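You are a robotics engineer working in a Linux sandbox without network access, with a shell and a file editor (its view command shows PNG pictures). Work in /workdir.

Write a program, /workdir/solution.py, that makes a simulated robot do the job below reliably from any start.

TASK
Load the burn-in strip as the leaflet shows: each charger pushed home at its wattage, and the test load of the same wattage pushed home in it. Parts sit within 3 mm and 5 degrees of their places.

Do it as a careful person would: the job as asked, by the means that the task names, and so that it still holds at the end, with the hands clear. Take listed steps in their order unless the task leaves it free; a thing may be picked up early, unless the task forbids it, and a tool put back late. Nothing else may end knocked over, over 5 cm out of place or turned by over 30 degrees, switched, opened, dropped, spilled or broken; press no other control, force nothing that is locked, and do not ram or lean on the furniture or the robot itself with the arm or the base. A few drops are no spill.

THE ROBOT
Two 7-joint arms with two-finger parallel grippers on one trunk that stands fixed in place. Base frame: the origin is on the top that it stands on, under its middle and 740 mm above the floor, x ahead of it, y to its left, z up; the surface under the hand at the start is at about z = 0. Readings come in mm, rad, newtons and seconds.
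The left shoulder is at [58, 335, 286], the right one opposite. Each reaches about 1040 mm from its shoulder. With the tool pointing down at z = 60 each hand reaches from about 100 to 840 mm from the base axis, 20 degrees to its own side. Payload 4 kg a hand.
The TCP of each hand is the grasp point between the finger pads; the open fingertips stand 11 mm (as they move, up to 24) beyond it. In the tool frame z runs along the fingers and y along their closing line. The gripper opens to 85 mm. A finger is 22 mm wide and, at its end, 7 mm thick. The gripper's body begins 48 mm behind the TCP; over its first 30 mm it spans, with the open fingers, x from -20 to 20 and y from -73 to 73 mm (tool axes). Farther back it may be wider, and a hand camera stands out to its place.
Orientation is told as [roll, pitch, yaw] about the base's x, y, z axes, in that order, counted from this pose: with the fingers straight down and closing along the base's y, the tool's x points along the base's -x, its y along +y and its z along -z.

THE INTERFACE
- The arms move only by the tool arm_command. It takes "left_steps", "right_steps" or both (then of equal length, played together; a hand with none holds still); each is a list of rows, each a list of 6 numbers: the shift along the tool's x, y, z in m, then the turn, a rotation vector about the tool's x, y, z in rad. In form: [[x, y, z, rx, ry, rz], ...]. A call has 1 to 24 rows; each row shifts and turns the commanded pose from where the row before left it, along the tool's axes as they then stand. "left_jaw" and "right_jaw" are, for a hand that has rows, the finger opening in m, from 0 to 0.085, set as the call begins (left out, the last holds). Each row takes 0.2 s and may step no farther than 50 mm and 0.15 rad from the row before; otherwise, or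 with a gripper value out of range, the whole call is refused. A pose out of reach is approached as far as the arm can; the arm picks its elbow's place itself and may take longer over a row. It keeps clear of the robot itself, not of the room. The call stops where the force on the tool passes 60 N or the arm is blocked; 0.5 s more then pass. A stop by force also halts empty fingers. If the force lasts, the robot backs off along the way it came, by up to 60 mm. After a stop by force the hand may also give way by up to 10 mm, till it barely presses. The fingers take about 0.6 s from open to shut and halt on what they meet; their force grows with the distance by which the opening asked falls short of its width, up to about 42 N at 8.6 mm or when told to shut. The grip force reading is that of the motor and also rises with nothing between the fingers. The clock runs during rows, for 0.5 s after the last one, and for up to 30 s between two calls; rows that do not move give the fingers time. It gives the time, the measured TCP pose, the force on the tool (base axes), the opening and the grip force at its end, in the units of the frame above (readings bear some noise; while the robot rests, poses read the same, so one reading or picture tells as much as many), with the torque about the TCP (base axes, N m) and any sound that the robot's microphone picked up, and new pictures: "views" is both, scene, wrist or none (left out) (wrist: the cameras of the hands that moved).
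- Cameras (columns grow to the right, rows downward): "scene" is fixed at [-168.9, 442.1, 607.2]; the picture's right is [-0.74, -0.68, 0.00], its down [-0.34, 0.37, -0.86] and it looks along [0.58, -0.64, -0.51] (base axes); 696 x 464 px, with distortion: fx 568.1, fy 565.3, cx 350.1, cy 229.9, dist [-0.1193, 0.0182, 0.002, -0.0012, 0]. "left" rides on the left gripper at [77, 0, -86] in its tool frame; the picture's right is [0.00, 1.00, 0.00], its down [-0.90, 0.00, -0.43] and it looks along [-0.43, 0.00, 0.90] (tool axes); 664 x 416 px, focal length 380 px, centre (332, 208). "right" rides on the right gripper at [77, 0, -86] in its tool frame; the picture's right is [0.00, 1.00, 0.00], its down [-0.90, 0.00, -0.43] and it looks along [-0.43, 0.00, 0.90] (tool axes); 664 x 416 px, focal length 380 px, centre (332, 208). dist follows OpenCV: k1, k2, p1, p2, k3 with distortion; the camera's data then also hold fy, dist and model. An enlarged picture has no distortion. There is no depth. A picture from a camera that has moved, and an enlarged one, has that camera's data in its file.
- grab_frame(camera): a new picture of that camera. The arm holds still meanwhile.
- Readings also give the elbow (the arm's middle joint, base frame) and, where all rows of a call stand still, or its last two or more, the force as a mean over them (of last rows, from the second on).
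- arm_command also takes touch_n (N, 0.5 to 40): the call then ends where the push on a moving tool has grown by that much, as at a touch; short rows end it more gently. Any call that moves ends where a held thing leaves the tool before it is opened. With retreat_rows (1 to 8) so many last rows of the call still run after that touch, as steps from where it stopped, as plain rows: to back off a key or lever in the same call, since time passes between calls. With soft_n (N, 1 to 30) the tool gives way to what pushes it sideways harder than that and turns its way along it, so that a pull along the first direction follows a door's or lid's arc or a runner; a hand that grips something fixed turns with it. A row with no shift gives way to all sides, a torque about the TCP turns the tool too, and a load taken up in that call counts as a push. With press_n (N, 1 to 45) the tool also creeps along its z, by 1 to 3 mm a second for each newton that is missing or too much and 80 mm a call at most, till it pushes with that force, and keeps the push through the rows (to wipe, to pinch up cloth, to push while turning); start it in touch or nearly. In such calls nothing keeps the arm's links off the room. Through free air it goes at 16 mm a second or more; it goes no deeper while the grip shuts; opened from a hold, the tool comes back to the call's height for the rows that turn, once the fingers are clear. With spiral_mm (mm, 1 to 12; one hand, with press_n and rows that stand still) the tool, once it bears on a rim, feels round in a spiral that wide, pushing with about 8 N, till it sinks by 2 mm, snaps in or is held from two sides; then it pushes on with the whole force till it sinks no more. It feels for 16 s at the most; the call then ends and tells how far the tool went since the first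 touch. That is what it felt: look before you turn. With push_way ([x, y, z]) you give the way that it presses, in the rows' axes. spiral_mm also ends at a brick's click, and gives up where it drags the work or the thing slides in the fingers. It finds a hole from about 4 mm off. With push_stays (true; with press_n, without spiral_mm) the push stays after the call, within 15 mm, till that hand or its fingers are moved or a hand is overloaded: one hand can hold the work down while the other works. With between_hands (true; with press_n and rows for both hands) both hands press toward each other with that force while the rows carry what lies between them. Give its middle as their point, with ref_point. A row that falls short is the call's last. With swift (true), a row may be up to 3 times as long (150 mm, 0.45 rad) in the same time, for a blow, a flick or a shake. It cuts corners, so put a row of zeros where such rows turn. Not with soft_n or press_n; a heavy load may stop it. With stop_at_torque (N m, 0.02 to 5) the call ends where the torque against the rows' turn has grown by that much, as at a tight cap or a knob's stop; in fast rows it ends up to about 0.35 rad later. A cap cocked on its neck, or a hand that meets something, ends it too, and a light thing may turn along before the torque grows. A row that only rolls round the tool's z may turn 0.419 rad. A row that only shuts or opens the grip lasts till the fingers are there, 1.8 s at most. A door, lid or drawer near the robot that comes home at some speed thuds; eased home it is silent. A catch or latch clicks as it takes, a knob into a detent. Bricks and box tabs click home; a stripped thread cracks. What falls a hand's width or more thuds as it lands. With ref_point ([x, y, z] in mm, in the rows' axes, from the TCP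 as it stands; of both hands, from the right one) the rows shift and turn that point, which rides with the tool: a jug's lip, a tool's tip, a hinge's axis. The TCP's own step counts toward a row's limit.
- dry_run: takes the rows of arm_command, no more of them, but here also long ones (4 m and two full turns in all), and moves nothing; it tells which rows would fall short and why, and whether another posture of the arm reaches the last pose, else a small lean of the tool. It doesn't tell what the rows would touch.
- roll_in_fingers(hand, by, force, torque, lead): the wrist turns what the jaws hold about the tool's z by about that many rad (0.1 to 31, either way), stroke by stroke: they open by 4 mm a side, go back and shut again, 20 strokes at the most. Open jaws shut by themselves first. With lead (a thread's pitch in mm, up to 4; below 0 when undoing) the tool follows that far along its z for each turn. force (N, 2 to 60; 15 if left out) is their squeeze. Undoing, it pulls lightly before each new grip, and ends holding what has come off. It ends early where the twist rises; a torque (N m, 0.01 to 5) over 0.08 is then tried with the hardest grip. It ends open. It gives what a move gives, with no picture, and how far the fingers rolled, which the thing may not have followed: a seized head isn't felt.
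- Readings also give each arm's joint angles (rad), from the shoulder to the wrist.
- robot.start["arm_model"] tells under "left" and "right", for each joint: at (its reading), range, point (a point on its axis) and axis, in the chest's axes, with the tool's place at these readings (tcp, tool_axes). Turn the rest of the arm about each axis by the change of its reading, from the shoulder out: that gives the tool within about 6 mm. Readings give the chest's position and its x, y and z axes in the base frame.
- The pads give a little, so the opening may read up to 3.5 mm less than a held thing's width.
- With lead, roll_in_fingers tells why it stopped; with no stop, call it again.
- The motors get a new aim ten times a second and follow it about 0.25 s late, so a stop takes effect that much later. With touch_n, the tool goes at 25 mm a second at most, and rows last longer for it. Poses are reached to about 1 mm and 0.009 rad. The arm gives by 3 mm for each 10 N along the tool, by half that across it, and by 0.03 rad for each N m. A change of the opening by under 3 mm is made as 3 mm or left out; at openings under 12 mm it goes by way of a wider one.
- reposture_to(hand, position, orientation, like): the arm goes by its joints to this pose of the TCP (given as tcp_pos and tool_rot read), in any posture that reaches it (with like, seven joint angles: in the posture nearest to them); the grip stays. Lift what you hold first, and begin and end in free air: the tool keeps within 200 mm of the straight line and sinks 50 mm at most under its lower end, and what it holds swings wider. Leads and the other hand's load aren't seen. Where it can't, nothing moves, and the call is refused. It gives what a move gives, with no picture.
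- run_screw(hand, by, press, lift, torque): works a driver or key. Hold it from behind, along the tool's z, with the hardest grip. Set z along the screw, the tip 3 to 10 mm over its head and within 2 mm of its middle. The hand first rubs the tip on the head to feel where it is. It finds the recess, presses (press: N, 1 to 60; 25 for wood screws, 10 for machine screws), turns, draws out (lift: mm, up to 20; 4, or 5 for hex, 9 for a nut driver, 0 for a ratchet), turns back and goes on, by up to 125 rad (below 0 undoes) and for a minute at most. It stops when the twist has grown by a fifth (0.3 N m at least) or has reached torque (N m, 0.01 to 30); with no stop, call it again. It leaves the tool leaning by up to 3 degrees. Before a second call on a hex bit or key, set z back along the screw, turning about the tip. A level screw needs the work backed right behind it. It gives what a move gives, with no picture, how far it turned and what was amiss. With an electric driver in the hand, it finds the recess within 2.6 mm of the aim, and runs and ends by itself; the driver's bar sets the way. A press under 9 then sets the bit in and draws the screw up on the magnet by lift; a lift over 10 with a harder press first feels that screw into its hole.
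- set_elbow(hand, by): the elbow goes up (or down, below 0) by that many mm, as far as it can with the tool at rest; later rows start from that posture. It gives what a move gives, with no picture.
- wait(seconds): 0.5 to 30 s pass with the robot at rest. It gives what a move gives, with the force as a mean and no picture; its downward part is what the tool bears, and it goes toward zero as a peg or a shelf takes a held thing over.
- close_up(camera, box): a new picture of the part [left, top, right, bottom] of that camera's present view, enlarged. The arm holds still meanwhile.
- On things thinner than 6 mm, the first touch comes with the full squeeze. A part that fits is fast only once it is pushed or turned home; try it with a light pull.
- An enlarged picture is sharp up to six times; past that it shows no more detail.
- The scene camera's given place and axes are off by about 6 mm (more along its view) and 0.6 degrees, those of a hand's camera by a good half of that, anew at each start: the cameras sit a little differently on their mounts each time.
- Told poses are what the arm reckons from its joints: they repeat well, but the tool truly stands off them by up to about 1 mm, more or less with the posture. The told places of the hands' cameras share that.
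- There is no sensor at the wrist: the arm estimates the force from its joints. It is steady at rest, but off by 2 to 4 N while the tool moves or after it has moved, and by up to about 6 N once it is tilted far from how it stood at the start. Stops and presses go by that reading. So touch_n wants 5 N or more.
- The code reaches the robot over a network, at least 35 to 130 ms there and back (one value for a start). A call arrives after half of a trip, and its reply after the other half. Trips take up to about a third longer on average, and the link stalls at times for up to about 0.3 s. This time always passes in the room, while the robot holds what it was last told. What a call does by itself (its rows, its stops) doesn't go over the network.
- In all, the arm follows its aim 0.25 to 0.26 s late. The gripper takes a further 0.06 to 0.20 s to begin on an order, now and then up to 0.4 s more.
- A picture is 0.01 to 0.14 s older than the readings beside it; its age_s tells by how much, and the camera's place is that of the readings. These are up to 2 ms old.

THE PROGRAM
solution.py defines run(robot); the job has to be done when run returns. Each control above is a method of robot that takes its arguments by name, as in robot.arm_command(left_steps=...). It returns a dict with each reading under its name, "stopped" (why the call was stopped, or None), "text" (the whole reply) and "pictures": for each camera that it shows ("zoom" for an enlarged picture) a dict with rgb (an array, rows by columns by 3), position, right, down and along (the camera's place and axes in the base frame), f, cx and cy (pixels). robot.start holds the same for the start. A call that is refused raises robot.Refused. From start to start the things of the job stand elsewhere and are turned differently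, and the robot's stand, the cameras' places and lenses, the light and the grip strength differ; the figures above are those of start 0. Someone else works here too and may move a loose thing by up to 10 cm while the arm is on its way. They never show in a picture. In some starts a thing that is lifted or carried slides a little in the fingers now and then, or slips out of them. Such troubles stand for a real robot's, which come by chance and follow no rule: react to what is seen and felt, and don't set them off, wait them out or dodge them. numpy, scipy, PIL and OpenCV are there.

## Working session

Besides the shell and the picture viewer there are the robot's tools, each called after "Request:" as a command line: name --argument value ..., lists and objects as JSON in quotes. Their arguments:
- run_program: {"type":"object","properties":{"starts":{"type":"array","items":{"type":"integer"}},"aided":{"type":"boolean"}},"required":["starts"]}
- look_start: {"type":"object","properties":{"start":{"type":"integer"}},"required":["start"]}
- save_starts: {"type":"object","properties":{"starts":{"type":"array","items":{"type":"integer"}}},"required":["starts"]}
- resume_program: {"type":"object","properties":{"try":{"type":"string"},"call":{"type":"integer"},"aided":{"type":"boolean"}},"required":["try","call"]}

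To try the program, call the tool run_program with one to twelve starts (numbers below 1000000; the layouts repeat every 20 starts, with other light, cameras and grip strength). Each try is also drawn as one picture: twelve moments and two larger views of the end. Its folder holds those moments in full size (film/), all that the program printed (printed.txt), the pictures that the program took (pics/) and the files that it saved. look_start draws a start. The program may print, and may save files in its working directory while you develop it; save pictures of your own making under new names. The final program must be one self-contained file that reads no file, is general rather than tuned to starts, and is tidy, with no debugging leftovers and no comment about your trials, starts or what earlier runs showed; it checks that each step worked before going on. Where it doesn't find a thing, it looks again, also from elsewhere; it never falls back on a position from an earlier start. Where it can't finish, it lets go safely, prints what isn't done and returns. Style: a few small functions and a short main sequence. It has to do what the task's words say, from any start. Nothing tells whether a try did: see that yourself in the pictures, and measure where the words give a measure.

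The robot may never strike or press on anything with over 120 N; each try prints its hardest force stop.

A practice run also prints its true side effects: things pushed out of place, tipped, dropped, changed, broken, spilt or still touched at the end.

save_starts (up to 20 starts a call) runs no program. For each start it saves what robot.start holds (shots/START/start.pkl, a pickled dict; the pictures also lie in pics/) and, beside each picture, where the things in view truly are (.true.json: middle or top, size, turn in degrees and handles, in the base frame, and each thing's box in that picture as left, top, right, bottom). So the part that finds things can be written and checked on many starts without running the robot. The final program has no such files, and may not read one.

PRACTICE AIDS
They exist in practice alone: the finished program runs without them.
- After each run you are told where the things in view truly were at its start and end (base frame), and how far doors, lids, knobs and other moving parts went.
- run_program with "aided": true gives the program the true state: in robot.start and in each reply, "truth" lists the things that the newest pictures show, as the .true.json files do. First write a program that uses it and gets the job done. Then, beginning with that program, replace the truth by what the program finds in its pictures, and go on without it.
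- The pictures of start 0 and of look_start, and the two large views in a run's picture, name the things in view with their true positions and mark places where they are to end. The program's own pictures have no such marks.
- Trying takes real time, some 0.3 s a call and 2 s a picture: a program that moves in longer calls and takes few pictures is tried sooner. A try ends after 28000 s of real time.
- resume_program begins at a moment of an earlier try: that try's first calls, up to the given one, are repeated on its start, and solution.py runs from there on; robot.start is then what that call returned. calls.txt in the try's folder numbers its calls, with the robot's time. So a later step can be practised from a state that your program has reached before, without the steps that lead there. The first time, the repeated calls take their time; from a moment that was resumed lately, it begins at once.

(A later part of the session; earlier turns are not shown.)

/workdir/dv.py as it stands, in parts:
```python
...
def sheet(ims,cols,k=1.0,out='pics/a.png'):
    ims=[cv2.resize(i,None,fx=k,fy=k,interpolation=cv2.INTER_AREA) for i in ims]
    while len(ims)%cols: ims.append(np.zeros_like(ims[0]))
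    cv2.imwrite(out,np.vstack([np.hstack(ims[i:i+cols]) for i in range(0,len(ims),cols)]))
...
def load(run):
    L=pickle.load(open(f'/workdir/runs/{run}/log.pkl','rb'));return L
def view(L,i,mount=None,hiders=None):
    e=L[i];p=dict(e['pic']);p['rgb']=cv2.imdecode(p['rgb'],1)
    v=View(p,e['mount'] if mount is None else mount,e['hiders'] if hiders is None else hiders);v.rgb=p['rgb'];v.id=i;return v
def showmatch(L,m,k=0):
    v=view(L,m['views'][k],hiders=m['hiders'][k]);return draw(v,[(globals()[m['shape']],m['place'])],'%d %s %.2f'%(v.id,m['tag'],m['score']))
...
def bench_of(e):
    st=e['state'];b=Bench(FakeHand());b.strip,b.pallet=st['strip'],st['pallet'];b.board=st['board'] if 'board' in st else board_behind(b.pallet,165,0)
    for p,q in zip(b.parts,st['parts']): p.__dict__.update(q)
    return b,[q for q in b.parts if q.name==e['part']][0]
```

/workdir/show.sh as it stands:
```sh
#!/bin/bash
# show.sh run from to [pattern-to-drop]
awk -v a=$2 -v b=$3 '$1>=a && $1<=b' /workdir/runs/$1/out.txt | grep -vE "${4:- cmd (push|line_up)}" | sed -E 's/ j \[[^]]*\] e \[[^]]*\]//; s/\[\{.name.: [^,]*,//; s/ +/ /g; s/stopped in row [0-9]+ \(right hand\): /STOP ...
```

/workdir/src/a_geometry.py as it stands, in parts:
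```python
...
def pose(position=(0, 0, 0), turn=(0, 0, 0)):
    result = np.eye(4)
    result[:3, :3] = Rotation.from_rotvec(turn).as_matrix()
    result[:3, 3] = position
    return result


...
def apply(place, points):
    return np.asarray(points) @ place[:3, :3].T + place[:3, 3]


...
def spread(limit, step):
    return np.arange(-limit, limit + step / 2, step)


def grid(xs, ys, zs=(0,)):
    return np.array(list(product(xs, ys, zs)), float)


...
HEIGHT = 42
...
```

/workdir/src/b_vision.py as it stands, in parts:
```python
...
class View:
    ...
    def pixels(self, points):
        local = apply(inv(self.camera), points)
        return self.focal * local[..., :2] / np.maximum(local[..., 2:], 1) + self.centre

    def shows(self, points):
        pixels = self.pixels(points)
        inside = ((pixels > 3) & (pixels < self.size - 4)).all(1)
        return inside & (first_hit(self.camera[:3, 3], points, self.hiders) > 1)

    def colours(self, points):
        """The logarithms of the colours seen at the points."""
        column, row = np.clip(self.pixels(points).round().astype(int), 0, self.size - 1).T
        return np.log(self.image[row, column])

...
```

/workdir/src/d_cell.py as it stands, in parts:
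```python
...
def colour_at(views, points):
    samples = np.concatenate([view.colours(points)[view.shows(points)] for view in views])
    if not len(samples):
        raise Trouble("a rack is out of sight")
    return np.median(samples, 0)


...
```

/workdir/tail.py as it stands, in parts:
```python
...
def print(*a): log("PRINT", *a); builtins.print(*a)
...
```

Request:
run_program --starts '[20,21,22,23,24,25,26,27,28,29,30,31]' --aided true

```text
start 20: the program ran to its end; ended at 478 s after 426 calls; force stops 0; side effects: none; picture: runs/014_start20/film.png
truly, at the start (base frame, mm): white charger middle [262.0, -55.0, 44.0], turned -90.0 degrees; gold test load middle [262.0, -254.0, 41.0], turned -90.0 degrees; black charger middle [262.0, 125.0, 44.0], turned -90.0 degrees; red test load middle [262.0, -422.0, 41.0], turned -90.0 degrees; blue charger middle [262.0, -115.0, 44.0], turned -90.0 degrees; silver test load middle [262.0, -198.0, 41.0], turned -90.0 degrees; pink charger middle [262.0, 5.0, 44.0], turned -90.0 degrees; purple test load middle [262.0, -366.0, 41.0], turned -90.0 degrees; green charger middle [262.0, 65.0, 44.0], turned -90.0 degrees; orange test load middle [262.0, -310.0, 41.0], turned -90.0 degrees; burn-in leaflet middle [588.0, -238.0, 133.0], turned -93.0 degrees; burn-in strip middle [388.0, -150.0, 33.0], turned -90.0 degrees; burn-in pallet middle [330.0, -150.0, 16.0], turned -90.0 degrees; blue t-shirt middle [307.0, 453.0, 44.0], its own corners (two of the hem, then the upper outer ends) [[213.0, 445.0, 3.0], [317.0, 471.0, 2.0], [226.0, 328.0, 12.0], [239.0, 512.0, 1.0]], the middle of its top edge [416.0, 421.0, 4.0], 12% lying open; parts bin middle [625.0, -600.0, 63.0], turned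 -90.0 degrees
truly, at the end (base frame, mm): white charger middle [397.0, -29.0, 67.0], turned -90.0 degrees; gold test load middle [397.0, -29.0, 113.0], turned -90.0 degrees; black charger middle [397.0, -89.0, 67.0], turned -90.0 degrees; red test load middle [397.0, -89.0, 113.0], turned -90.0 degrees; blue charger middle [397.0, -149.0, 67.0], turned -90.0 degrees; silver test load middle [397.0, -149.0, 113.0], turned -90.0 degrees; pink charger middle [397.0, -209.0, 67.0], turned -90.0 degrees; purple test load middle [397.0, -209.0, 113.0], turned -90.0 degrees; green charger middle [397.0, -269.0, 67.0], turned -90.0 degrees; orange test load middle [397.0, -269.0, 113.0], turned -90.0 degrees; blue t-shirt middle [307.0, 453.0, 44.0], its own corners (two of the hem, then the upper outer ends) [[213.0, 445.0, 3.0], [317.0, 471.0, 2.0], [226.0, 328.0, 12.0], [239.0, 512.0, 1.0]], the middle of its top edge [416.0, 421.0, 4.0], 12% lying open; burn-in strip middle [389.0, -149.0, 33.0], turned -90.0 degrees; burn-in pallet middle [331.0, -150.0, 16.0], turned -90.0 degrees; burn-in leaflet middle [588.0, -238.0, 133.0], turned -93.0 degrees
All chargers and test loads are home.

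start 21: the program ran to its end; ended at 521 s after 438 calls; force stops 0; side effects: none; picture: runs/014_start21/film.png
truly, at the start (base frame, mm): white charger middle [262.0, -105.0, 44.0], turned -90.0 degrees; gold test load middle [262.0, -304.0, 41.0], turned -90.0 degrees; black charger middle [262.0, 75.0, 44.0], turned -90.0 degrees; red test load middle [262.0, -472.0, 41.0], turned -90.0 degrees; blue charger middle [262.0, -165.0, 44.0], turned -90.0 degrees; silver test load middle [262.0, -248.0, 41.0], turned -90.0 degrees; pink charger middle [262.0, -45.0, 44.0], turned -90.0 degrees; purple test load middle [262.0, -416.0, 41.0], turned -90.0 degrees; green charger middle [262.0, 15.0, 44.0], turned -90.0 degrees; orange test load middle [262.0, -360.0, 41.0], turned -90.0 degrees; burn-in strip middle [388.0, -200.0, 33.0], turned -90.0 degrees; burn-in pallet middle [330.0, -200.0, 16.0], turned -90.0 degrees; burn-in leaflet middle [599.0, -155.0, 133.0], turned -94.0 degrees
truly, at the end (base frame, mm): white charger middle [398.0, -80.0, 67.0], turned -90.0 degrees; gold test load middle [398.0, -80.0, 113.0], turned -90.0 degrees; black charger middle [398.0, -140.0, 67.0], turned -90.0 degrees; red test load middle [398.0, -140.0, 113.0], turned -90.0 degrees; blue charger middle [398.0, -200.0, 67.0], turned -90.0 degrees; silver test load middle [398.0, -200.0, 113.0], turned -90.0 degrees; pink charger middle [398.0, -260.0, 67.0], turned -90.0 degrees; purple test load middle [398.0, -260.0, 113.0], turned -90.0 degrees; green charger middle [398.0, -320.0, 67.0], turned -90.0 degrees; orange test load middle [398.0, -320.0, 113.0], turned -90.0 degrees; blue t-shirt middle [307.0, 403.0, 44.0], its own corners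 (two of the hem, then the upper outer ends) [[213.0, 395.0, 3.0], [317.0, 421.0, 2.0], [226.0, 278.0, 12.0], [239.0, 462.0, 1.0]], the middle of its top edge [416.0, 371.0, 4.0], 12% lying open; burn-in strip middle [389.0, -200.0, 33.0], turned -90.0 degrees; burn-in pallet middle [331.0, -200.0, 16.0], turned -90.0 degrees; burn-in leaflet middle [599.0, -155.0, 133.0], turned -94.0 degrees
65 W orange test load: it slipped out of the fingers
All chargers and test loads are home.

start 22: the program ran to its end; ended at 500 s after 415 calls; force stops 0; side effects: none; picture: runs/014_start22/film.png
truly, at the start (base frame, mm): white charger middle [262.0, -55.0, 44.0], turned -90.0 degrees; gold test load middle [262.0, -254.0, 41.0], turned -90.0 degrees; black charger middle [262.0, 125.0, 44.0], turned -90.0 degrees; red test load middle [262.0, -422.0, 41.0], turned -90.0 degrees; blue charger middle [262.0, -115.0, 44.0], turned -90.0 degrees; silver test load middle [262.0, -198.0, 41.0], turned -90.0 degrees; pink charger middle [262.0, 5.0, 44.0], turned -90.0 degrees; purple test load middle [262.0, -366.0, 41.0], turned -90.0 degrees; green charger middle [262.0, 65.0, 44.0], turned -90.0 degrees; orange test load middle [262.0, -310.0, 41.0], turned -90.0 degrees; burn-in strip middle [388.0, -150.0, 33.0], turned -90.0 degrees; burn-in leaflet middle [592.0, -131.0, 133.0], turned -90.0 degrees; burn-in pallet middle [330.0, -150.0, 16.0], turned -90.0 degrees; blue t-shirt middle [306.0, 453.0, 44.0], its own corners (two of the hem, then the upper outer ends) [[213.0, 445.0, 3.0], [317.0, 471.0, 2.0], [226.0, 328.0, 12.0], [239.0, 512.0, 1.0]], the middle of its top edge [416.0, 422.0, 4.0], 12% lying open
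truly, at the end (base frame, mm): white charger middle [397.0, -29.0, 67.0], turned -90.0 degrees; gold test load middle [397.0, -29.0, 113.0], turned -90.0 degrees; black charger middle [397.0, -89.0, 67.0], turned -90.0 degrees; red test load middle [397.0, -89.0, 113.0], turned -90.0 degrees; blue charger middle [398.0, -149.0, 67.0], turned -90.0 degrees; silver test load middle [398.0, -149.0, 113.0], turned -90.0 degrees; pink charger middle [398.0, -209.0, 67.0], turned -90.0 degrees; purple test load middle [398.0, -208.0, 113.0], turned -90.0 degrees; green charger middle [398.0, -269.0, 67.0], turned -90.0 degrees; orange test load middle [398.0, -268.0, 113.0], turned -90.0 degrees; blue t-shirt middle [306.0, 453.0, 44.0], its own corners (two of the hem, then the upper outer ends) [[213.0, 445.0, 3.0], [317.0, 471.0, 2.0], [226.0, 328.0, 12.0], [239.0, 512.0, 1.0]], the middle of its top edge [416.0, 422.0, 4.0], 12% lying open; burn-in strip middle [389.0, -149.0, 33.0], turned -90.0 degrees; burn-in pallet middle [331.0, -149.0, 16.0], turned -90.0 degrees; burn-in leaflet middle [592.0, -131.0, 133.0], turned -90.0 degrees
All chargers and test loads are home.

start 23: the program ran to its end; ended at 478 s after 422 calls; force stops 0; side effects: none; picture: runs/014_start23/film.png
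truly, at the start (base frame, mm): white charger middle [262.0, -55.0, 44.0], turned -90.0 degrees; gold test load middle [262.0, -254.0, 41.0], turned -90.0 degrees; black charger middle [262.0, 125.0, 44.0], turned -90.0 degrees; red test load middle [262.0, -422.0, 41.0], turned -90.0 degrees; blue charger middle [262.0, -115.0, 44.0], turned -90.0 degrees; silver test load middle [262.0, -198.0, 41.0], turned -90.0 degrees; pink charger middle [262.0, 5.0, 44.0], turned -90.0 degrees; purple test load middle [262.0, -366.0, 41.0], turned -90.0 degrees; green charger middle [262.0, 65.0, 44.0], turned -90.0 degrees; orange test load middle [262.0, -310.0, 41.0], turned -90.0 degrees; burn-in leaflet middle [583.0, -158.0, 133.0], turned -95.0 degrees; burn-in strip middle [388.0, -150.0, 33.0], turned -90.0 degrees; burn-in pallet middle [330.0, -150.0, 16.0], turned -90.0 degrees; blue t-shirt middle [306.0, 453.0, 44.0], its own corners (two of the hem, then the upper outer ends) [[213.0, 445.0, 3.0], [317.0, 471.0, 2.0], [226.0, 328.0, 12.0], [239.0, 512.0, 1.0]], the middle of its top edge [416.0, 422.0, 4.0], 12% lying open
truly, at the end (base frame, mm): white charger middle [398.0, -29.0, 67.0], turned -90.0 degrees; gold test load middle [398.0, -29.0, 113.0], turned -90.0 degrees; black charger middle [398.0, -89.0, 67.0], turned -90.0 degrees; red test load middle [398.0, -89.0, 113.0], turned -90.0 degrees; blue charger middle [398.0, -149.0, 67.0], turned -90.0 degrees; silver test load middle [398.0, -149.0, 113.0], turned -90.0 degrees; pink charger middle [398.0, -209.0, 67.0], turned -90.0 degrees; purple test load middle [398.0, -209.0, 113.0], turned -91.0 degrees; green charger middle [398.0, -269.0, 67.0], turned -90.0 degrees; orange test load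 middle [398.0, -269.0, 113.0], turned -90.0 degrees; blue t-shirt middle [306.0, 453.0, 44.0], its own corners (two of the hem, then the upper outer ends) [[213.0, 445.0, 3.0], [317.0, 471.0, 2.0], [226.0, 328.0, 12.0], [239.0, 512.0, 1.0]], the middle of its top edge [416.0, 422.0, 4.0], 12% lying open; burn-in strip middle [389.0, -149.0, 33.0], turned -90.0 degrees; burn-in pallet middle [331.0, -150.0, 16.0], turned -90.0 degrees; burn-in leaflet middle [583.0, -158.0, 133.0], turned -95.0 degrees
All chargers and test loads are home.

start 24: the program ran to its end; ended at 486 s after 423 calls; force stops 0; side effects: none; picture: runs/014_start24/film.png
truly, at the start (base frame, mm): white charger middle [262.0, 45.0, 44.0], turned -90.0 degrees; gold test load middle [262.0, -154.0, 41.0], turned -90.0 degrees; black charger middle [262.0, 225.0, 44.0], turned -90.0 degrees; red test load middle [262.0, -322.0, 41.0], turned -90.0 degrees; blue charger middle [262.0, -15.0, 44.0], turned -90.0 degrees; silver test load middle [262.0, -98.0, 41.0], turned -90.0 degrees; pink charger middle [262.0, 105.0, 44.0], turned -90.0 degrees; purple test load middle [262.0, -266.0, 41.0], turned -90.0 degrees; green charger middle [262.0, 165.0, 44.0], turned -90.0 degrees; orange test load middle [262.0, -210.0, 41.0], turned -90.0 degrees; burn-in strip middle [388.0, -50.0, 33.0], turned -90.0 degrees; burn-in pallet middle [330.0, -50.0, 16.0], turned -90.0 degrees; burn-in leaflet middle [603.0, -126.0, 133.0], turned -91.0 degrees; blue t-shirt middle [306.0, 553.0, 44.0], its own corners (two of the hem, then the upper outer ends) [[213.0, 545.0, 3.0], [317.0, 571.0, 2.0], [226.0, 428.0, 12.0], [238.0, 612.0, 1.0]], the middle of its top edge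 [416.0, 522.0, 4.0], 12% lying open
truly, at the end (base frame, mm): white charger middle [398.0, 72.0, 67.0], turned -90.0 degrees; gold test load middle [398.0, 72.0, 113.0], turned -90.0 degrees; black charger middle [398.0, 12.0, 67.0], turned -90.0 degrees; red test load middle [398.0, 12.0, 113.0], turned -90.0 degrees; blue charger middle [398.0, -48.0, 67.0], turned -90.0 degrees; silver test load middle [398.0, -48.0, 113.0], turned -90.0 degrees; pink charger middle [398.0, -108.0, 67.0], turned -90.0 degrees; purple test load middle [398.0, -108.0, 113.0], turned -90.0 degrees; green charger middle [398.0, -168.0, 67.0], turned -90.0 degrees; orange test load middle [398.0, -168.0, 113.0], turned -90.0 degrees; burn-in strip middle [390.0, -48.0, 33.0], turned -90.0 degrees; burn-in pallet middle [331.0, -49.0, 16.0], turned -90.0 degrees; blue t-shirt middle [306.0, 553.0, 44.0], its own corners (two of the hem, then the upper outer ends) [[213.0, 545.0, 3.0], [317.0, 571.0, 2.0], [226.0, 428.0, 12.0], [238.0, 612.0, 1.0]], the middle of its top edge [416.0, 522.0, 4.0], 12% lying open; burn-in leaflet middle [603.0, -126.0, 133.0], turned -91.0 degrees
All chargers and test loads are home.

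start 25: the program ran to its end; ended at 3279 s after 1351 calls; force stops 0; side effects: none; picture: runs/014_start25/film.png
truly, at the start (base frame, mm): white charger middle [212.0, -5.0, 44.0], turned -90.0 degrees; gold test load middle [212.0, -204.0, 41.0], turned -90.0 degrees; black charger middle [212.0, 175.0, 44.0], turned -90.0 degrees; red test load middle [212.0, -372.0, 41.0], turned -90.0 degrees; blue charger middle [212.0, -65.0, 44.0], turned -90.0 degrees; silver test load middle [212.0, -148.0, 41.0], turned -90.0 degrees; pink charger middle [212.0, 55.0, 44.0], turned -90.0 degrees; purple test load middle [212.0, -316.0, 41.0], turned -90.0 degrees; green charger middle [212.0, 115.0, 44.0], turned -90.0 degrees; orange test load middle [212.0, -260.0, 41.0], turned -90.0 degrees; burn-in leaflet middle [560.0, -53.0, 133.0], turned -90.0 degrees; burn-in strip middle [338.0, -100.0, 33.0], turned -90.0 degrees; burn-in pallet middle [280.0, -100.0, 16.0], turned -90.0 degrees; blue t-shirt middle [257.0, 503.0, 44.0], its own corners (two of the hem, then the upper outer ends) [[163.0, 495.0, 3.0], [267.0, 521.0, 2.0], [176.0, 378.0, 12.0], [189.0, 562.0, 1.0]], the middle of its top edge [366.0, 471.0, 4.0], 12% lying open
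truly, at the end (base frame, mm): white charger middle [347.0, 21.0, 67.0], turned -90.0 degrees; gold test load middle [347.0, 21.0, 113.0], turned -90.0 degrees; black charger middle [347.0, -39.0, 67.0], turned -90.0 degrees; red test load middle [347.0, -39.0, 113.0], turned -90.0 degrees; blue charger middle [347.0, -99.0, 67.0], turned -90.0 degrees; silver test load middle [347.0, -99.0, 113.0], turned -90.0 degrees; pink charger middle [113.0, -204.0, 29.0], turned -50.0 degrees; purple test load middle [213.0, -316.0, 41.0], turned -90.0 degrees; green charger middle [347.0, -219.0, 67.0], turned -90.0 degrees; orange test load middle [347.0, -219.0, 113.0], turned -90.0 degrees; burn-in strip middle [339.0, -99.0, 33.0], turned -90.0 degrees; burn-in pallet middle [281.0, -100.0, 16.0], turned -90.0 degrees; blue t-shirt middle [257.0, 503.0, 44.0], its own corners (two of the hem, then the upper outer ends) [[163.0, 495.0, 3.0], [267.0, 521.0, 2.0], [176.0, 378.0, 12.0], [189.0, 562.0, 1.0]], the middle of its top edge [366.0, 471.0, 4.0], 12% lying open; burn-in leaflet middle [560.0, -53.0, 133.0], turned -90.0 degrees
20 W red test load: its plug did not come to rest on the socket's face
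20 W red test load: it is not where it was
45 W pink charger: it slipped out of the fingers
45 W pink charger: it is not to be found
45 W pink charger: it is not to be found
45 W pink charger: it is not to be found
45 W pink charger: it is not to be found
45 W pink charger: it is not to be found
45 W pink charger: it is not to be found
45 W pink charger: it is not to be found
45 W pink charger: it is not to be found
45 W pink charger: it is not to be found
45 W pink charger: it is not to be found
45 W pink charger: it is not to be found
45 W pink charger: it is not to be found
45 W pink charger: it is not to be found
45 W pink charger: it is not to be found
45 W pink charger: it is not to be found
45 W pink charger: it is not to be found
45 W pink charger: it is not to be found
45 W pink charger: it is not to be found
45 W pink charger: it is not to be found
Not done: 45 W pink charger, 45 W purple test load

start 26: the program ran to its end; ended at 575 s after 455 calls; force stops 0; side effects: none; picture: runs/014_start26/film.png
truly, at the start (base frame, mm): white charger middle [212.0, -155.0, 44.0], turned -90.0 degrees; gold test load middle [212.0, -354.0, 41.0], turned -90.0 degrees; black charger middle [212.0, 25.0, 44.0], turned -90.0 degrees; red test load middle [212.0, -522.0, 41.0], turned -90.0 degrees; blue charger middle [212.0, -215.0, 44.0], turned -90.0 degrees; silver test load middle [212.0, -298.0, 41.0], turned -90.0 degrees; pink charger middle [212.0, -95.0, 44.0], turned -90.0 degrees; purple test load middle [212.0, -466.0, 41.0], turned -90.0 degrees; green charger middle [212.0, -35.0, 44.0], turned -90.0 degrees; orange test load middle [212.0, -410.0, 41.0], turned -90.0 degrees; burn-in leaflet middle [517.0, -196.0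, 133.0], turned -90.0 degrees; burn-in strip middle [338.0, -250.0, 33.0], turned -90.0 degrees; parts bin middle [575.0, -700.0, 63.0], turned -90.0 degrees
truly, at the end (base frame, mm): white charger middle [347.0, -130.0, 67.0], turned -90.0 degrees; gold test load middle [347.0, -130.0, 113.0], turned -90.0 degrees; black charger middle [347.0, -190.0, 67.0], turned -90.0 degrees; red test load middle [347.0, -190.0, 113.0], turned -90.0 degrees; blue charger middle [347.0, -250.0, 67.0], turned -90.0 degrees; silver test load middle [347.0, -250.0, 113.0], turned -90.0 degrees; pink charger middle [347.0, -310.0, 67.0], turned -90.0 degrees; purple test load middle [347.0, -310.0, 113.0], turned -90.0 degrees; green charger middle [347.0, -370.0, 67.0], turned -90.0 degrees; orange test load middle [347.0, -370.0, 113.0], turned -90.0 degrees; burn-in strip middle [339.0, -250.0, 33.0], turned -90.0 degrees; blue t-shirt middle [257.0, 353.0, 44.0], its own corners (two of the hem, then the upper outer ends) [[163.0, 345.0, 3.0], [267.0, 371.0, 2.0], [176.0, 228.0, 12.0], [189.0, 412.0, 1.0]], the middle of its top edge [366.0, 321.0, 4.0], 12% lying open; burn-in pallet middle [281.0, -250.0, 16.0], turned -90.0 degrees; burn-in leaflet middle [517.0, -196.0, 133.0], turned -90.0 degrees
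65 W orange test load: its plug did not come to rest on the socket's face
All chargers and test loads are home.

start 27: the program ran to its end; ended at 489 s after 421 calls; force stops 0; side effects: none; picture: runs/014_start27/film.png
truly, at the start (base frame, mm): white charger middle [262.0, -55.0, 44.0], turned -90.0 degrees; gold test load middle [262.0, -254.0, 41.0], turned -90.0 degrees; black charger middle [262.0, 125.0, 44.0], turned -90.0 degrees; red test load middle [262.0, -422.0, 41.0], turned -90.0 degrees; blue charger middle [262.0, -115.0, 44.0], turned -90.0 degrees; silver test load middle [262.0, -198.0, 41.0], turned -90.0 degrees; pink charger middle [262.0, 5.0, 44.0], turned -90.0 degrees; purple test load middle [262.0, -366.0, 41.0], turned -90.0 degrees; green charger middle [262.0, 65.0, 44.0], turned -90.0 degrees; orange test load middle [262.0, -310.0, 41.0], turned -90.0 degrees; burn-in leaflet middle [589.0, -110.0, 133.0], turned -86.0 degrees; burn-in strip middle [388.0, -150.0, 33.0], turned -90.0 degrees; burn-in pallet middle [330.0, -150.0, 16.0], turned -90.0 degrees; blue t-shirt middle [306.0, 453.0, 44.0], its own corners (two of the hem, then the upper outer ends) [[213.0, 445.0, 3.0], [317.0, 471.0, 2.0], [226.0, 328.0, 12.0], [239.0, 512.0, 1.0]], the middle of its top edge [416.0, 422.0, 4.0], 12% lying open
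truly, at the end (base frame, mm): white charger middle [398.0, -30.0, 67.0], turned -90.0 degrees; gold test load middle [398.0, -30.0, 113.0], turned -90.0 degrees; black charger middle [398.0, -90.0, 67.0], turned -90.0 degrees; red test load middle [398.0, -90.0, 113.0], turned -90.0 degrees; blue charger middle [398.0, -150.0, 67.0], turned -90.0 degrees; silver test load middle [398.0, -150.0, 113.0], turned -90.0 degrees; pink charger middle [398.0, -210.0, 67.0], turned -90.0 degrees; purple test load middle [398.0, -210.0, 113.0], turned -89.0 degrees; green charger middle [398.0, -270.0, 67.0], turned -90.0 degrees; orange test load middle [398.0, -270.0, 113.0], turned -90.0 degrees; blue t-shirt middle [306.0, 453.0, 44.0], its own corners (two of the hem, then the upper outer ends) [[213.0, 445.0, 3.0], [317.0, 471.0, 2.0], [226.0, 328.0, 12.0], [239.0, 512.0, 1.0]], the middle of its top edge [416.0, 422.0, 4.0], 12% lying open; burn-in strip middle [390.0, -150.0, 33.0], turned -90.0 degrees; burn-in pallet middle [331.0, -150.0, 16.0], turned -90.0 degrees; burn-in leaflet middle [589.0, -110.0, 133.0], turned -86.0 degrees
All chargers and test loads are home.

start 28: the program ran to its end; ended at 535 s after 451 calls; force stops 0; side effects: none; picture: runs/014_start28/film.png
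truly, at the start (base frame, mm): white charger middle [262.0, 45.0, 44.0], turned -90.0 degrees; gold test load middle [262.0, -154.0, 41.0], turned -90.0 degrees; black charger middle [262.0, 225.0, 44.0], turned -90.0 degrees; blue charger middle [262.0, -15.0, 44.0], turned -90.0 degrees; silver test load middle [262.0, -98.0, 41.0], turned -90.0 degrees; pink charger middle [262.0, 105.0, 44.0], turned -90.0 degrees; purple test load middle [262.0, -266.0, 41.0], turned -90.0 degrees; green charger middle [262.0, 165.0, 44.0], turned -90.0 degrees; orange test load middle [262.0, -210.0, 41.0], turned -90.0 degrees; burn-in leaflet middle [590.0, -110.0, 133.0], turned -93.0 degrees; burn-in strip middle [388.0, -50.0, 33.0], turned -90.0 degrees; burn-in pallet middle [330.0, -50.0, 16.0], turned -90.0 degrees; blue t-shirt middle [306.0, 553.0, 44.0], its own corners (two of the hem, then the upper outer ends) [[213.0, 545.0, 3.0], [317.0, 571.0, 2.0], [226.0, 428.0, 12.0], [238.0, 612.0, 1.0]], the middle of its top edge [416.0, 522.0, 4.0], 12% lying open
truly, at the end (base frame, mm): white charger middle [397.0, 72.0, 67.0], turned -90.0 degrees; gold test load middle [397.0, 72.0, 113.0], turned -90.0 degrees; black charger middle [397.0, 12.0, 67.0], turned -90.0 degrees; red test load middle [397.0, 12.0, 113.0], turned -90.0 degrees; blue charger middle [397.0, -48.0, 67.0], turned -90.0 degrees; silver test load middle [397.0, -48.0, 113.0], turned -90.0 degrees; pink charger middle [397.0, -108.0, 67.0], turned -90.0 degrees; purple test load middle [397.0, -108.0, 113.0], turned -90.0 degrees; green charger middle [397.0, -168.0, 67.0], turned -90.0 degrees; orange test load middle [397.0, -168.0, 113.0], turned -90.0 degrees; burn-in strip middle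 [389.0, -48.0, 33.0], turned -90.0 degrees; burn-in pallet middle [331.0, -49.0, 16.0], turned -90.0 degrees; blue t-shirt middle [306.0, 553.0, 44.0], its own corners (two of the hem, then the upper outer ends) [[213.0, 545.0, 3.0], [317.0, 571.0, 2.0], [226.0, 428.0, 12.0], [238.0, 612.0, 1.0]], the middle of its top edge [416.0, 522.0, 4.0], 12% lying open; burn-in leaflet middle [590.0, -110.0, 133.0], turned -93.0 degrees
65 W green charger: it slipped out of the fingers
All chargers and test loads are home.

start 29: the program ran to its end; ended at 478 s after 413 calls; force stops 0; side effects: none; picture: runs/014_start29/film.png
truly, at the start (base frame, mm): white charger middle [262.0, -55.0, 44.0], turned -90.0 degrees; gold test load middle [262.0, -254.0, 41.0], turned -90.0 degrees; black charger middle [262.0, 125.0, 44.0], turned -90.0 degrees; red test load middle [262.0, -422.0, 41.0], turned -90.0 degrees; blue charger middle [262.0, -115.0, 44.0], turned -90.0 degrees; silver test load middle [262.0, -198.0, 41.0], turned -90.0 degrees; pink charger middle [262.0, 5.0, 44.0], turned -90.0 degrees; purple test load middle [262.0, -366.0, 41.0], turned -90.0 degrees; green charger middle [262.0, 65.0, 44.0], turned -90.0 degrees; orange test load middle [262.0, -310.0, 41.0], turned -90.0 degrees; burn-in strip middle [388.0, -150.0, 33.0], turned -90.0 degrees; burn-in leaflet middle [613.0, -101.0, 133.0], turned -85.0 degrees; burn-in pallet middle [330.0, -150.0, 16.0], turned -90.0 degrees; blue t-shirt middle [306.0, 453.0, 44.0], its own corners (two of the hem, then the upper outer ends) [[213.0, 445.0, 3.0], [317.0, 471.0, 2.0], [226.0, 328.0, 12.0], [239.0, 512.0, 1.0]], the middle of its top edge [416.0, 422.0, 4.0], 12%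 lying open
truly, at the end (base frame, mm): white charger middle [397.0, -29.0, 67.0], turned -90.0 degrees; gold test load middle [397.0, -29.0, 113.0], turned -89.0 degrees; black charger middle [397.0, -89.0, 67.0], turned -90.0 degrees; red test load middle [397.0, -89.0, 113.0], turned -89.0 degrees; blue charger middle [398.0, -149.0, 67.0], turned -89.0 degrees; silver test load middle [398.0, -149.0, 113.0], turned -89.0 degrees; pink charger middle [399.0, -209.0, 67.0], turned -89.0 degrees; purple test load middle [399.0, -209.0, 113.0], turned -89.0 degrees; green charger middle [399.0, -269.0, 67.0], turned -89.0 degrees; orange test load middle [399.0, -269.0, 113.0], turned -89.0 degrees; blue t-shirt middle [306.0, 453.0, 44.0], its own corners (two of the hem, then the upper outer ends) [[213.0, 445.0, 3.0], [317.0, 471.0, 2.0], [226.0, 328.0, 12.0], [239.0, 512.0, 1.0]], the middle of its top edge [416.0, 422.0, 4.0], 12% lying open; burn-in strip middle [390.0, -149.0, 33.0], turned -89.0 degrees; burn-in pallet middle [331.0, -149.0, 16.0], turned -90.0 degrees; burn-in leaflet middle [613.0, -101.0, 133.0], turned -85.0 degrees
All chargers and test loads are home.

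start 30: the program ran to its end; ended at 471 s after 415 calls; force stops 0; side effects: none; picture: runs/014_start30/film.png
truly, at the start (base frame, mm): white charger middle [262.0, -55.0, 44.0], turned -90.0 degrees; gold test load middle [262.0, -254.0, 41.0], turned -90.0 degrees; black charger middle [262.0, 125.0, 44.0], turned -90.0 degrees; red test load middle [262.0, -422.0, 41.0], turned -90.0 degrees; blue charger middle [262.0, -115.0, 44.0], turned -90.0 degrees; silver test load middle [262.0, -198.0, 41.0], turned -90.0 degrees; pink charger middle [262.0, 5.0, 44.0], turned -90.0 degrees; purple test load middle [262.0, -366.0, 41.0], turned -90.0 degrees; green charger middle [262.0, 65.0, 44.0], turned -90.0 degrees; orange test load middle [262.0, -310.0, 41.0], turned -90.0 degrees; burn-in leaflet middle [605.0, -212.0, 133.0], turned -92.0 degrees; burn-in strip middle [388.0, -150.0, 33.0], turned -90.0 degrees; burn-in pallet middle [330.0, -150.0, 16.0], turned -90.0 degrees; blue t-shirt middle [306.0, 453.0, 44.0], its own corners (two of the hem, then the upper outer ends) [[213.0, 445.0, 3.0], [317.0, 471.0, 2.0], [226.0, 328.0, 12.0], [239.0, 512.0, 1.0]], the middle of its top edge [416.0, 422.0, 4.0], 12% lying open
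truly, at the end (base frame, mm): white charger middle [398.0, -30.0, 67.0], turned -90.0 degrees; gold test load middle [398.0, -269.0, 113.0], turned -91.0 degrees; black charger middle [398.0, -90.0, 67.0], turned -90.0 degrees; red test load middle [398.0, -89.0, 113.0], turned -89.0 degrees; blue charger middle [398.0, -150.0, 67.0], turned -90.0 degrees; silver test load middle [398.0, -149.0, 113.0], turned -90.0 degrees; pink charger middle [398.0, -210.0, 67.0], turned -90.0 degrees; purple test load middle [398.0, -209.0, 113.0], turned -90.0 degrees; green charger middle [398.0, -269.0, 67.0], turned -90.0 degrees; orange test load middle [398.0, -29.0, 113.0], turned -90.0 degrees; blue t-shirt middle [306.0, 453.0, 44.0], its own corners (two of the hem, then the upper outer ends) [[213.0, 445.0, 3.0], [317.0, 471.0, 2.0], [226.0, 328.0, 12.0], [239.0, 512.0, 1.0]], the middle of its top edge [416.0, 422.0, 4.0], 12% lying open; burn-in strip middle [389.0, -150.0, 33.0], turned -90.0 degrees; burn-in pallet middle [331.0, -150.0, 16.0], turned -90.0 degrees; burn-in leaflet middle [605.0, -212.0, 133.0], turned -92.0 degrees
All chargers and test loads are home.

start 31: the program ran to its end; ended at 678 s after 514 calls; force stops 0; side effects: none; picture: runs/014_start31/film.png
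truly, at the start (base frame, mm): white charger middle [212.0, -105.0, 44.0], turned -90.0 degrees; gold test load middle [212.0, -304.0, 41.0], turned -90.0 degrees; black charger middle [212.0, 75.0, 44.0], turned -90.0 degrees; red test load middle [212.0, -472.0, 41.0], turned -90.0 degrees; blue charger middle [212.0, -165.0, 44.0], turned -90.0 degrees; silver test load middle [212.0, -248.0, 41.0], turned -90.0 degrees; pink charger middle [212.0, -45.0, 44.0], turned -90.0 degrees; purple test load middle [212.0, -416.0, 41.0], turned -90.0 degrees; green charger middle [212.0, 15.0, 44.0], turned -90.0 degrees; orange test load middle [212.0, -360.0, 41.0], turned -90.0 degrees; burn-in leaflet middle [530.0, -219.0, 133.0], turned -94.0 degrees; parts bin middle [575.0, -650.0, 63.0], turned -90.0 degrees; burn-in strip middle [338.0, -200.0, 33.0], turned -90.0 degrees
truly, at the end (base frame, mm): white charger middle [347.0, -79.0, 67.0], turned -90.0 degrees; gold test load middle [347.0, -79.0, 113.0], turned -90.0 degrees; black charger middle [347.0, -139.0, 67.0], turned -90.0 degrees; red test load middle [347.0, -139.0, 113.0], turned -90.0 degrees; blue charger middle [347.0, -199.0, 67.0], turned -90.0 degrees; silver test load middle [347.0, -199.0, 113.0], turned -90.0 degrees; pink charger middle [347.0, -259.0, 67.0], turned -90.0 degrees; purple test load middle [347.0, -259.0, 113.0], turned -90.0 degrees; green charger middle [347.0, -319.0, 67.0], turned -90.0 degrees; orange test load middle [347.0, -319.0, 113.0], turned 90.0 degrees; blue t-shirt middle [257.0, 403.0, 44.0], its own corners (two of the hem, then the upper outer ends) [[163.0, 395.0, 3.0], [267.0, 421.0, 2.0], [176.0, 278.0, 12.0], [189.0, 462.0, 1.0]], the middle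 of its top edge [366.0, 371.0, 4.0], 12% lying open; burn-in strip middle [339.0, -199.0, 33.0], turned -90.0 degrees; burn-in pallet middle [281.0, -200.0, 16.0], turned -90.0 degrees; burn-in leaflet middle [530.0, -219.0, 133.0], turned -94.0 degrees
65 W orange test load: its plug did not come to rest on the socket's face
65 W orange test load: the fingers have no room to take it
All chargers and test loads are home.
```

```bash
cd /workdir; python3 summ.py 014_start21 014_start25 014_start26 014_start28 014_start31 | grep -E "##|!" | cut -c1-330; cat > t16.py <<'EOF'
from dv import *
ims=[]
for run in ('014_start30','014_start20'):
    L=load(run)
    V=[i for i,e in enumerate(L) if e['kind']=='view' and e['tag']=='take_views'][:4]
    e=[e for e in L if e['kind']=='plan'][0];b,p=bench_of(e)
    for i in V[1:3]:
        v=view(L,i,mount=e['state']['mount'])
        c=v.pixels(apply(b.pallet,(-68,-160,40))).astype(int)
        im=np.pad(v.rgb[...,::-1],((60,60),(200,200),(0,0)))[c[1]:c[1]+120,c[0]:c[0]+400]
        ims.append(im)
    print([(p.name.split()[2],(np.exp(p.shade)-25).round()) for p in b.parts])
sheet(ims,2,2)
EOF
python3 t16.py
```

```text
## 014_start21
417.8 orange: P(w24 c.76 10>10) !out of the fingers x0.77[263 -360 39]z1.0T[263 -360 41]0 P(w24 c.76 10>10) in push+s !test loads are home. END real 1379 s
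## 014_start25
171.0 red: P(w24 c.77 20>20) !on the socket's face x0.75[268 -35 19]z-0.0T[269 -35 20]90 P(w24 c.35 0>0 lay) P(w24 c.27 32>58 stand) P(w24 c.80 0>0) !not where it was x0.75[319 -319 19]z0.0T[320 -319 20]90 P(w24 c.24 45>45 stand) P(w24 c.80 0>0) in push+s
544.4 pink: P(w32 c.48 0>0) !out of the fingers x0.00 x0.00 x0.00 x0.00 x0.45 x0.00 !not to be found x0.00 x0.00 x0.43 x0.38 x0.45 x0.00 !not to be found x0.43 x0.00 x0.46 x0.00 x0.45 x0.00 !not to be found x0.36 x0.00 x0.44 x0.34 x0.00 x0.42 !not to be found x0.37 x0.00 x0.47 x0.00 x0.00 x0.45 !not to be found x0.36 x0.00 x0.00
3227.4 orange: P(w24 c.65 20>20) in push+s !W purple test load END real 4327 s
## 014_start26
440.5 orange: P(w24 c.77 20>20) !on the socket's face x0.75[261 -377 37]z1.0T[263 -377 38]0 P(w24 c.76 10>10) in push+s !test loads are home. END real 1352 s
## 014_start28
386.6 green: P(w32 c.48 0>0) !out of the fingers x0.86[313 82 40]z1.0T[314 83 41]0 P(w32 c.48 0>0) in push+s
487.5 orange: P(w24 c.76 10>10) in push+s !test loads are home. END real 1343 s
## 014_start31
445.8 orange: P(w24 c.77 20>20) !on the socket's face x0.71[267 -321 19]z-0.0T[267 -322 20]90 !room to take it x0.71[267 -321 19]z-0.0T[267 -322 20]90 P(w24 c.19 10>10 lay) P(w24 c.25 32>58 stand) P(w24 c.80 0>0) in push+s !test loads are home. END real 1588 s
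[('white', array([223., 225., 223.], dtype=float32)), ('gold', array([207., 163.,  88.], dtype=float32)), ('black', array([85., 88., 86.], dtype=float32)), ('red', array([175.,  49.,  42.], dtype=float32)), ('blue', array([ 86., 125., 197.], dtype=float32)), ('silver', array([192., 195., 194.], dtype=float32)), ('pink', array([223., 176., 206.], dtype=float32)), ('purple', array([132.,  82., 187.], dtype=float32)), ('green', array([ 99., 177., 121.], dtype=float32)), ('orange', array([186., 169.,  73.], dtype=float32))]
[('white', array([255., 255., 255.], dtype=float32)), ('gold', array([198., 181.,  86.], dtype=float32)), ('black', array([ 91., 100., 113.], dtype=float32)), ('red', array([185.,  58.,  57.], dtype=float32)), ('blue', array([ 90., 144., 254.], dtype=float32)), ('silver', array([206., 222., 237.], dtype=float32)), ('pink', array([255., 202., 255.], dtype=float32)), ('purple', array([130.,  89., 224.], dtype=float32)), ('green', array([106., 207., 160.], dtype=float32)), ('orange', array([242., 173.,  79.], dtype=float32))]
```

View /workdir/pics/a.png

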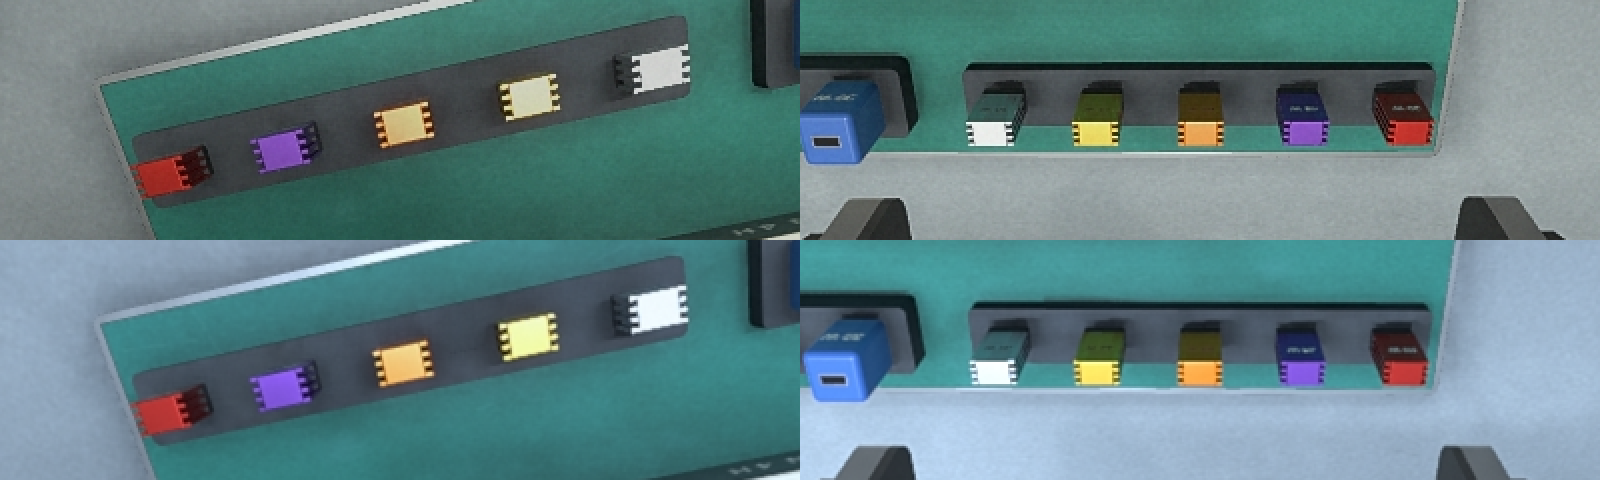

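```bash
cd /workdir && cat > t17.py <<'EOF'
from dv import *
import colorsys
runs=['014_start%d'%k for k in range(20,32)]+['013_start0','013_start6','013_start13','012_start1','012_start5']
for run in runs:
    L=load(run)
    V=[i for i,e in enumerate(L) if e['kind']=='view' and e['tag']=='take_views'][:4]
    e=[e for e in L if e['kind']=='plan'][0];b,p=bench_of(e)
    views=[view(L,i,mount=e['state']['mount']) for i in V]
    white=colour_at(views, apply(b.strip, grid([-7, 23], spread(120, 60))))
    out=[]
    for y in (-104,-160,-272):
        pts=apply(b.pallet@pose((-68,y,12)),grid([-4,4],[-5,0,5],[HEIGHT]));s=''
        for v in views:
            ok=v.shows(pts)
            if ok.any():
                c=(np.exp(np.median(v.colours(pts)[ok],0))-25)/(np.exp(white)-25)
                h,sa,va=colorsys.rgb_to_hsv(*c);s+=' %d/%.1f/%.1f'%((h*360+180)%360-180,sa,va)
        out.append(s)
    print(run[9:],(np.exp(white)-25).round().astype(int),' |'.join(out))
EOF
python3 t17.py
```

```text
20 [209 226 232]  42/0.7/0.7 53/0.3/1.2 46/0.6/1.2 42/0.6/0.8 | 29/0.9/0.7 34/0.5/1.2 29/0.7/1.2 26/0.8/0.8 | 1/0.7/0.9 0/0.7/0.9
21 [247 250 232]  42/0.7/0.6 57/0.1/1.0 54/0.5/1.0 42/0.6/0.8 | 30/0.9/0.6 36/0.4/1.0 30/0.6/1.0 28/0.8/0.8 | 1/0.7/0.7 1/0.7/0.9
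22 [199 209 208]  42/0.7/0.7 55/0.3/1.2 43/0.6/1.2 41/0.7/0.7 | 33/0.6/1.2 27/0.8/1.1 27/0.8/0.7 | 1/0.7/0.9 1/0.7/0.8
23 [212 207 195]  41/0.7/0.8 63/0.3/1.2 44/0.6/1.1 42/0.6/0.9 | 32/0.5/1.2 27/0.7/1.1 26/0.8/0.9 | 1/0.7/0.8 1/0.7/0.8
24 [199 210 204]  42/0.7/0.7 52/0.3/1.2 42/0.7/1.2 43/0.6/0.5 | 29/0.9/0.7 32/0.6/1.2 26/0.8/1.2 28/0.9/0.6 | 1/0.7/0.9 1/0.7/0.8
25 [194 203 201]  41/0.7/0.7 56/0.4/1.3 43/0.7/1.2 41/0.7/0.8 | 29/0.9/0.7 29/0.6/1.3 27/0.8/1.2 27/0.9/0.7 | 1/0.7/0.8 0/0.7/0.9
26 [186 195 191]  41/0.7/0.9 54/0.5/1.4 43/0.6/1.2 41/0.7/0.7 | 28/0.9/0.9 28/0.7/1.4 27/0.8/1.3 27/0.9/0.8 | 1/0.7/0.9 1/0.7/0.9
27 [195 199 196]  41/0.7/0.7 58/0.3/1.2 46/0.6/1.3 42/0.7/0.8 | 28/0.9/0.7 31/0.6/1.2 29/0.7/1.3 27/0.9/0.9 | 0/0.8/0.8 1/0.7/1.0
28 [186 183 172]  42/0.7/0.6 61/0.4/1.4 42/0.7/1.2 42/0.7/0.7 | 29/0.9/0.6 30/0.7/1.4 26/0.8/1.2 28/0.9/0.7 | 1/0.7/1.0 1/0.7/0.8
29 [207 211 208]  42/0.7/0.7 56/0.4/1.2 43/0.7/1.2 42/0.7/0.7 | 34/0.6/1.2 27/0.8/1.2 29/0.9/0.7 | 1/0.7/0.9 1/0.7/0.8
30 [208 210 192]  42/0.7/0.7 61/0.1/1.0 52/0.5/1.1 42/0.7/0.8 | 29/0.9/0.6 41/0.3/1.0 30/0.6/1.1 27/0.9/0.8 | 1/0.8/0.8 1/0.7/0.9
31 [177 177 172]  41/0.7/0.8 48/0.6/1.4 41/0.7/1.2 41/0.7/0.8 | 27/0.8/1.4 27/0.9/1.3 26/0.8/1.0 | 0/0.7/0.9 1/0.7/0.9
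0 [186 196 197]  42/0.7/0.7 54/0.2/1.2 43/0.6/1.1 42/0.6/0.8 | 35/0.5/1.2 27/0.7/1.1 25/0.8/0.9 | 1/0.7/0.9 1/0.7/0.8
6 [210 216 213]  41/0.7/0.7 55/0.4/1.2 42/0.7/1.2 42/0.6/0.7 | 27/0.9/0.7 33/0.6/1.2 28/0.8/1.2 27/0.8/0.8 | 1/0.7/0.9 1/0.7/0.9
13 [217 221 206]  42/0.7/0.8 56/0.3/1.2 46/0.6/1.2 42/0.7/0.6 | 29/0.9/0.8 33/0.6/1.2 28/0.8/1.2 28/0.9/0.7 | 1/0.7/0.9 1/0.7/0.8
1 [247 251 248]  42/0.7/0.6 -25/0.0/1.0 63/0.6/0.6 57/0.6/0.5 | 55/0.3/1.0 35/0.7/0.6 34/0.8/0.5 | 0/0.7/0.9 1/0.7/0.6
5 [200 208 202]  42/0.7/0.8 56/0.4/1.2 43/0.7/1.2 42/0.6/0.8 | 30/0.6/1.2 27/0.8/1.2 27/0.8/0.7 | 1/0.7/0.8 1/0.7/0.8
```

```bash
cd /workdir && W=150 ./show.sh 014_start25 171 200 "cmd (set_jaw)|STRIP" | head -24; echo; W=150 ./show.sh 014_start25 544 562 "cmd (set_jaw)|STRIP" | head -14; grep -m3 "EXAMINE.*pink" runs/014_start25/out.txt | cut -c1-300
```

```text
 171.0 cmd release r 4 [346.3 -39.5 131. ] [-0.01 -0.01 -1.57] F [ 1.2 0.2 -0.5] 48.0
 171.0 match sight CHARGER views [63] 0.97 [346.3 -40.6 52.2 2. 1.8 3.2] 0.1s
 171.0 RELEASE 20 W black charger [ 1.23 -2.35 0.26]
 171.0 ===== 20 W red test load
 171.0 PLAN 20 W red test load w 24.0 40.0 cover 0.77 [ 215.05 -373.13 61.52 0. 0.35 -0. ] [349.12 -39.45 134.02 0. 0.35 -0. ] kind 0 2s
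 177.3 cmd travel r 16 [ 214.8 -372.7 106.2] [-0. 0.35 -0. ] F [1. 2. 0.2] 40.0
 177.3 match sight LOAD views [66] 0.86 [ 212.4 -371.7 23.5 6.9 1.9 -1.1] 0.1s
 178.5 cmd pick r 2 [ 214.9 -372.6 101.3] [0.01 0.35 0. ] F [0.6 0.9 1. ] 40.0
 181.1 cmd pick r 10 [ 215.8 -371.6 60.6] [0.01 0.36 0. ] F [ 1.1 -0.9 1. ] 40.0
 184.7 cmd pick r 5 [ 214.9 -372.2 95.4] [0.01 0.35 0. ] F [ 1.2 0.1 -1.7] 24.0
 189.6 cmd travel r 21 [349.7 -40. 167.8] [0. 0.35 0. ] F [ 0.2 0.9 -1.5] 24.0
 189.6 match pose_in_hand LOAD views [68] 0.97 [ 360.4 -40. 127.3 2.9 -300.8 3. ] 0.1s
 189.6 POSE_IN_HAND moved [-15.93 -0.06 -2.98] [ -0.01 -17.12 -0.12]
 191.6 cmd touch_beside r 5 [356. -40.1 154.2] [-0.01 0.65 -0.01] F [1.2 1.2 0.4] 24.0
 194.6 cmd touch_beside r 12 [356.3 -40.3 139.1] [ 0. 0.65 -0. ] F [0.6 2.3 2.4] 24.0
 194.6 match pose_in_hand LOAD views [72] 0.96 [355. -40.2 96.2 3.5 -6.4 -1.7] 0.1s
 194.6 POSE_IN_HAND moved [-1.2 0.11 0.38] [ 0.01 -0.55 -0.01]
 195.8 cmd touch_beside r 2 [355.6 -40. 153.2] [ 0. 0.65 -0. ] F [ 1.4 0.1 -1.2] 24.0
 197.2 cmd touch_beside r 4 [348.7 -47.8 155.6] [-0. 0.66 0. ] F [1.1 0.6 0.2] 24.0

 544.4 cmd release r 4 [346.7 -99.6 175.4] [ 0.01 0.02 -0.01] F [ 0.8 1. -0.8] 40.8
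 544.4 match sight LOAD views [161] 0.85 [347.8 -99.3 95.2 -2.3 7.7 -4.5] 0.1s
 544.4 RELEASE 30 W silver test load [ 1.07 -0.55 0.55]
 544.4 ===== 45 W pink charger
 544.4 PLAN 45 W pink charger w 32.0 48.0 cover 0.48 [212.61 53.88 69. 0. -0. -1.57] [ 346.78 -159.6 91.71 0. -0. -1.57] kind 0 2s
 550.3 cmd travel r 14 [211.9 54.8 114.3] [ 0. 0. -1.57] F [ 3. -1.4 0.9] 48.8
 550.3 match sight CHARGER views [164] 0.97 [212.6 55.1 30.9 2. -2.5 -0.1] 0.1s
 551.5 cmd pick r 2 [212.7 54. 109.1] [ 0. 0. -1.57] F [1. 0.3 0.4] 48.8
 554.1 cmd pick r 10 [213.4 55.7 68.2] [ 0. 0. -1.57] F [ 0.2 -1.1 0.4] 48.4
 557.8 cmd pick r 6 [211.9 55. 110. ] [ 0. 0. -1.58] F [ 1.7 -0.4 -1.5] 31.9
 561.0 cmd travel r 15 [ 345.5 -159.3 134.6] [-0. -0. -1.57] F [ 0.2 -0.1 -1. ] 0.0 STOP the held thing left the tool; the commanded pose is now the m
 561.0 PRINT 45 W pink charger: it slipped out of the fingers
 594.8 EXAMINE spot [ 345.44 -186.21   36.  ] 0.00 [ 346.79 -210.03   35.58] axis [-0.91  0.06  0.4 ] [{'name': 'pink charger', 'centre': [113.0, -204.0, 29.0], 'size': [30.0, 32.0, 58.0], 'yaw': -50.0, 'tilt': 180, 'foot_top_z': [0.0, 58.0]}]
 614.5 EXAMINE spot [ 330.46 -161.2    84.  ] 0.00 [ 340.58 -165.94   65.97] axis [-0.04  0.98  0.17] [{'name': 'pink charger', 'centre': [113.0, -204.0, 29.0], 'size': [30.0, 32.0, 58.0], 'yaw': -50.0, 'tilt': 180, 'foot_top_z': [0.0, 58.0]}]
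 634.8 EXAMINE spot [ 360.47 -146.22  108.  ] 0.00 [ 353.55 -164.8    65.83] axis [0.01 0.99 0.13] [{'name': 'pink charger', 'centre': [113.0, -204.0, 29.0], 'size': [30.0, 32.0, 58.0], 'yaw': -50.0, 'tilt': 180, 'foot_top_z': [0.0, 58.0]}]
```

```bash
cd /workdir && cat > t18.py <<'EOF'
from eps import *
L=load('014_start25')
s=[e for e in L if e['kind']=='suspects' and 'pink' in e['part']][0]
ims=[]
for i in s['views']:
    v=view(L,i);im=v.rgb[...,::-1].copy();c=v.pixels(np.array([113,-204,29.]));cv2.circle(im,tuple(c.astype(int).tolist()),30,(0,0,255),1);ims.append(im)
for k in (68,72):
    m=[e for e in L if e['kind']=='match' and e['views']==[k]][0];ims.append(showmatch(L,m))
sheet(ims,3,0.8)
EOF
python3 t18.py; ls runs/014_start25/ runs/014_start25/film; grep -n "left the tool" runs/014_start2[158]/calls.txt | cut -c1-400
```

```text
runs/014_start25/:
calls.txt
film
film.png
log.pkl
out.txt
pics
printed.txt
solution.py

runs/014_start25/film:
00_0s.png
01_77s.png
02_161s.png
03_256s.png
04_502s.png
05_789s.png
06_1107s.png
07_1541s.png
08_2134s.png
09_2502s.png
10_2927s.png
11_3279s.png
```

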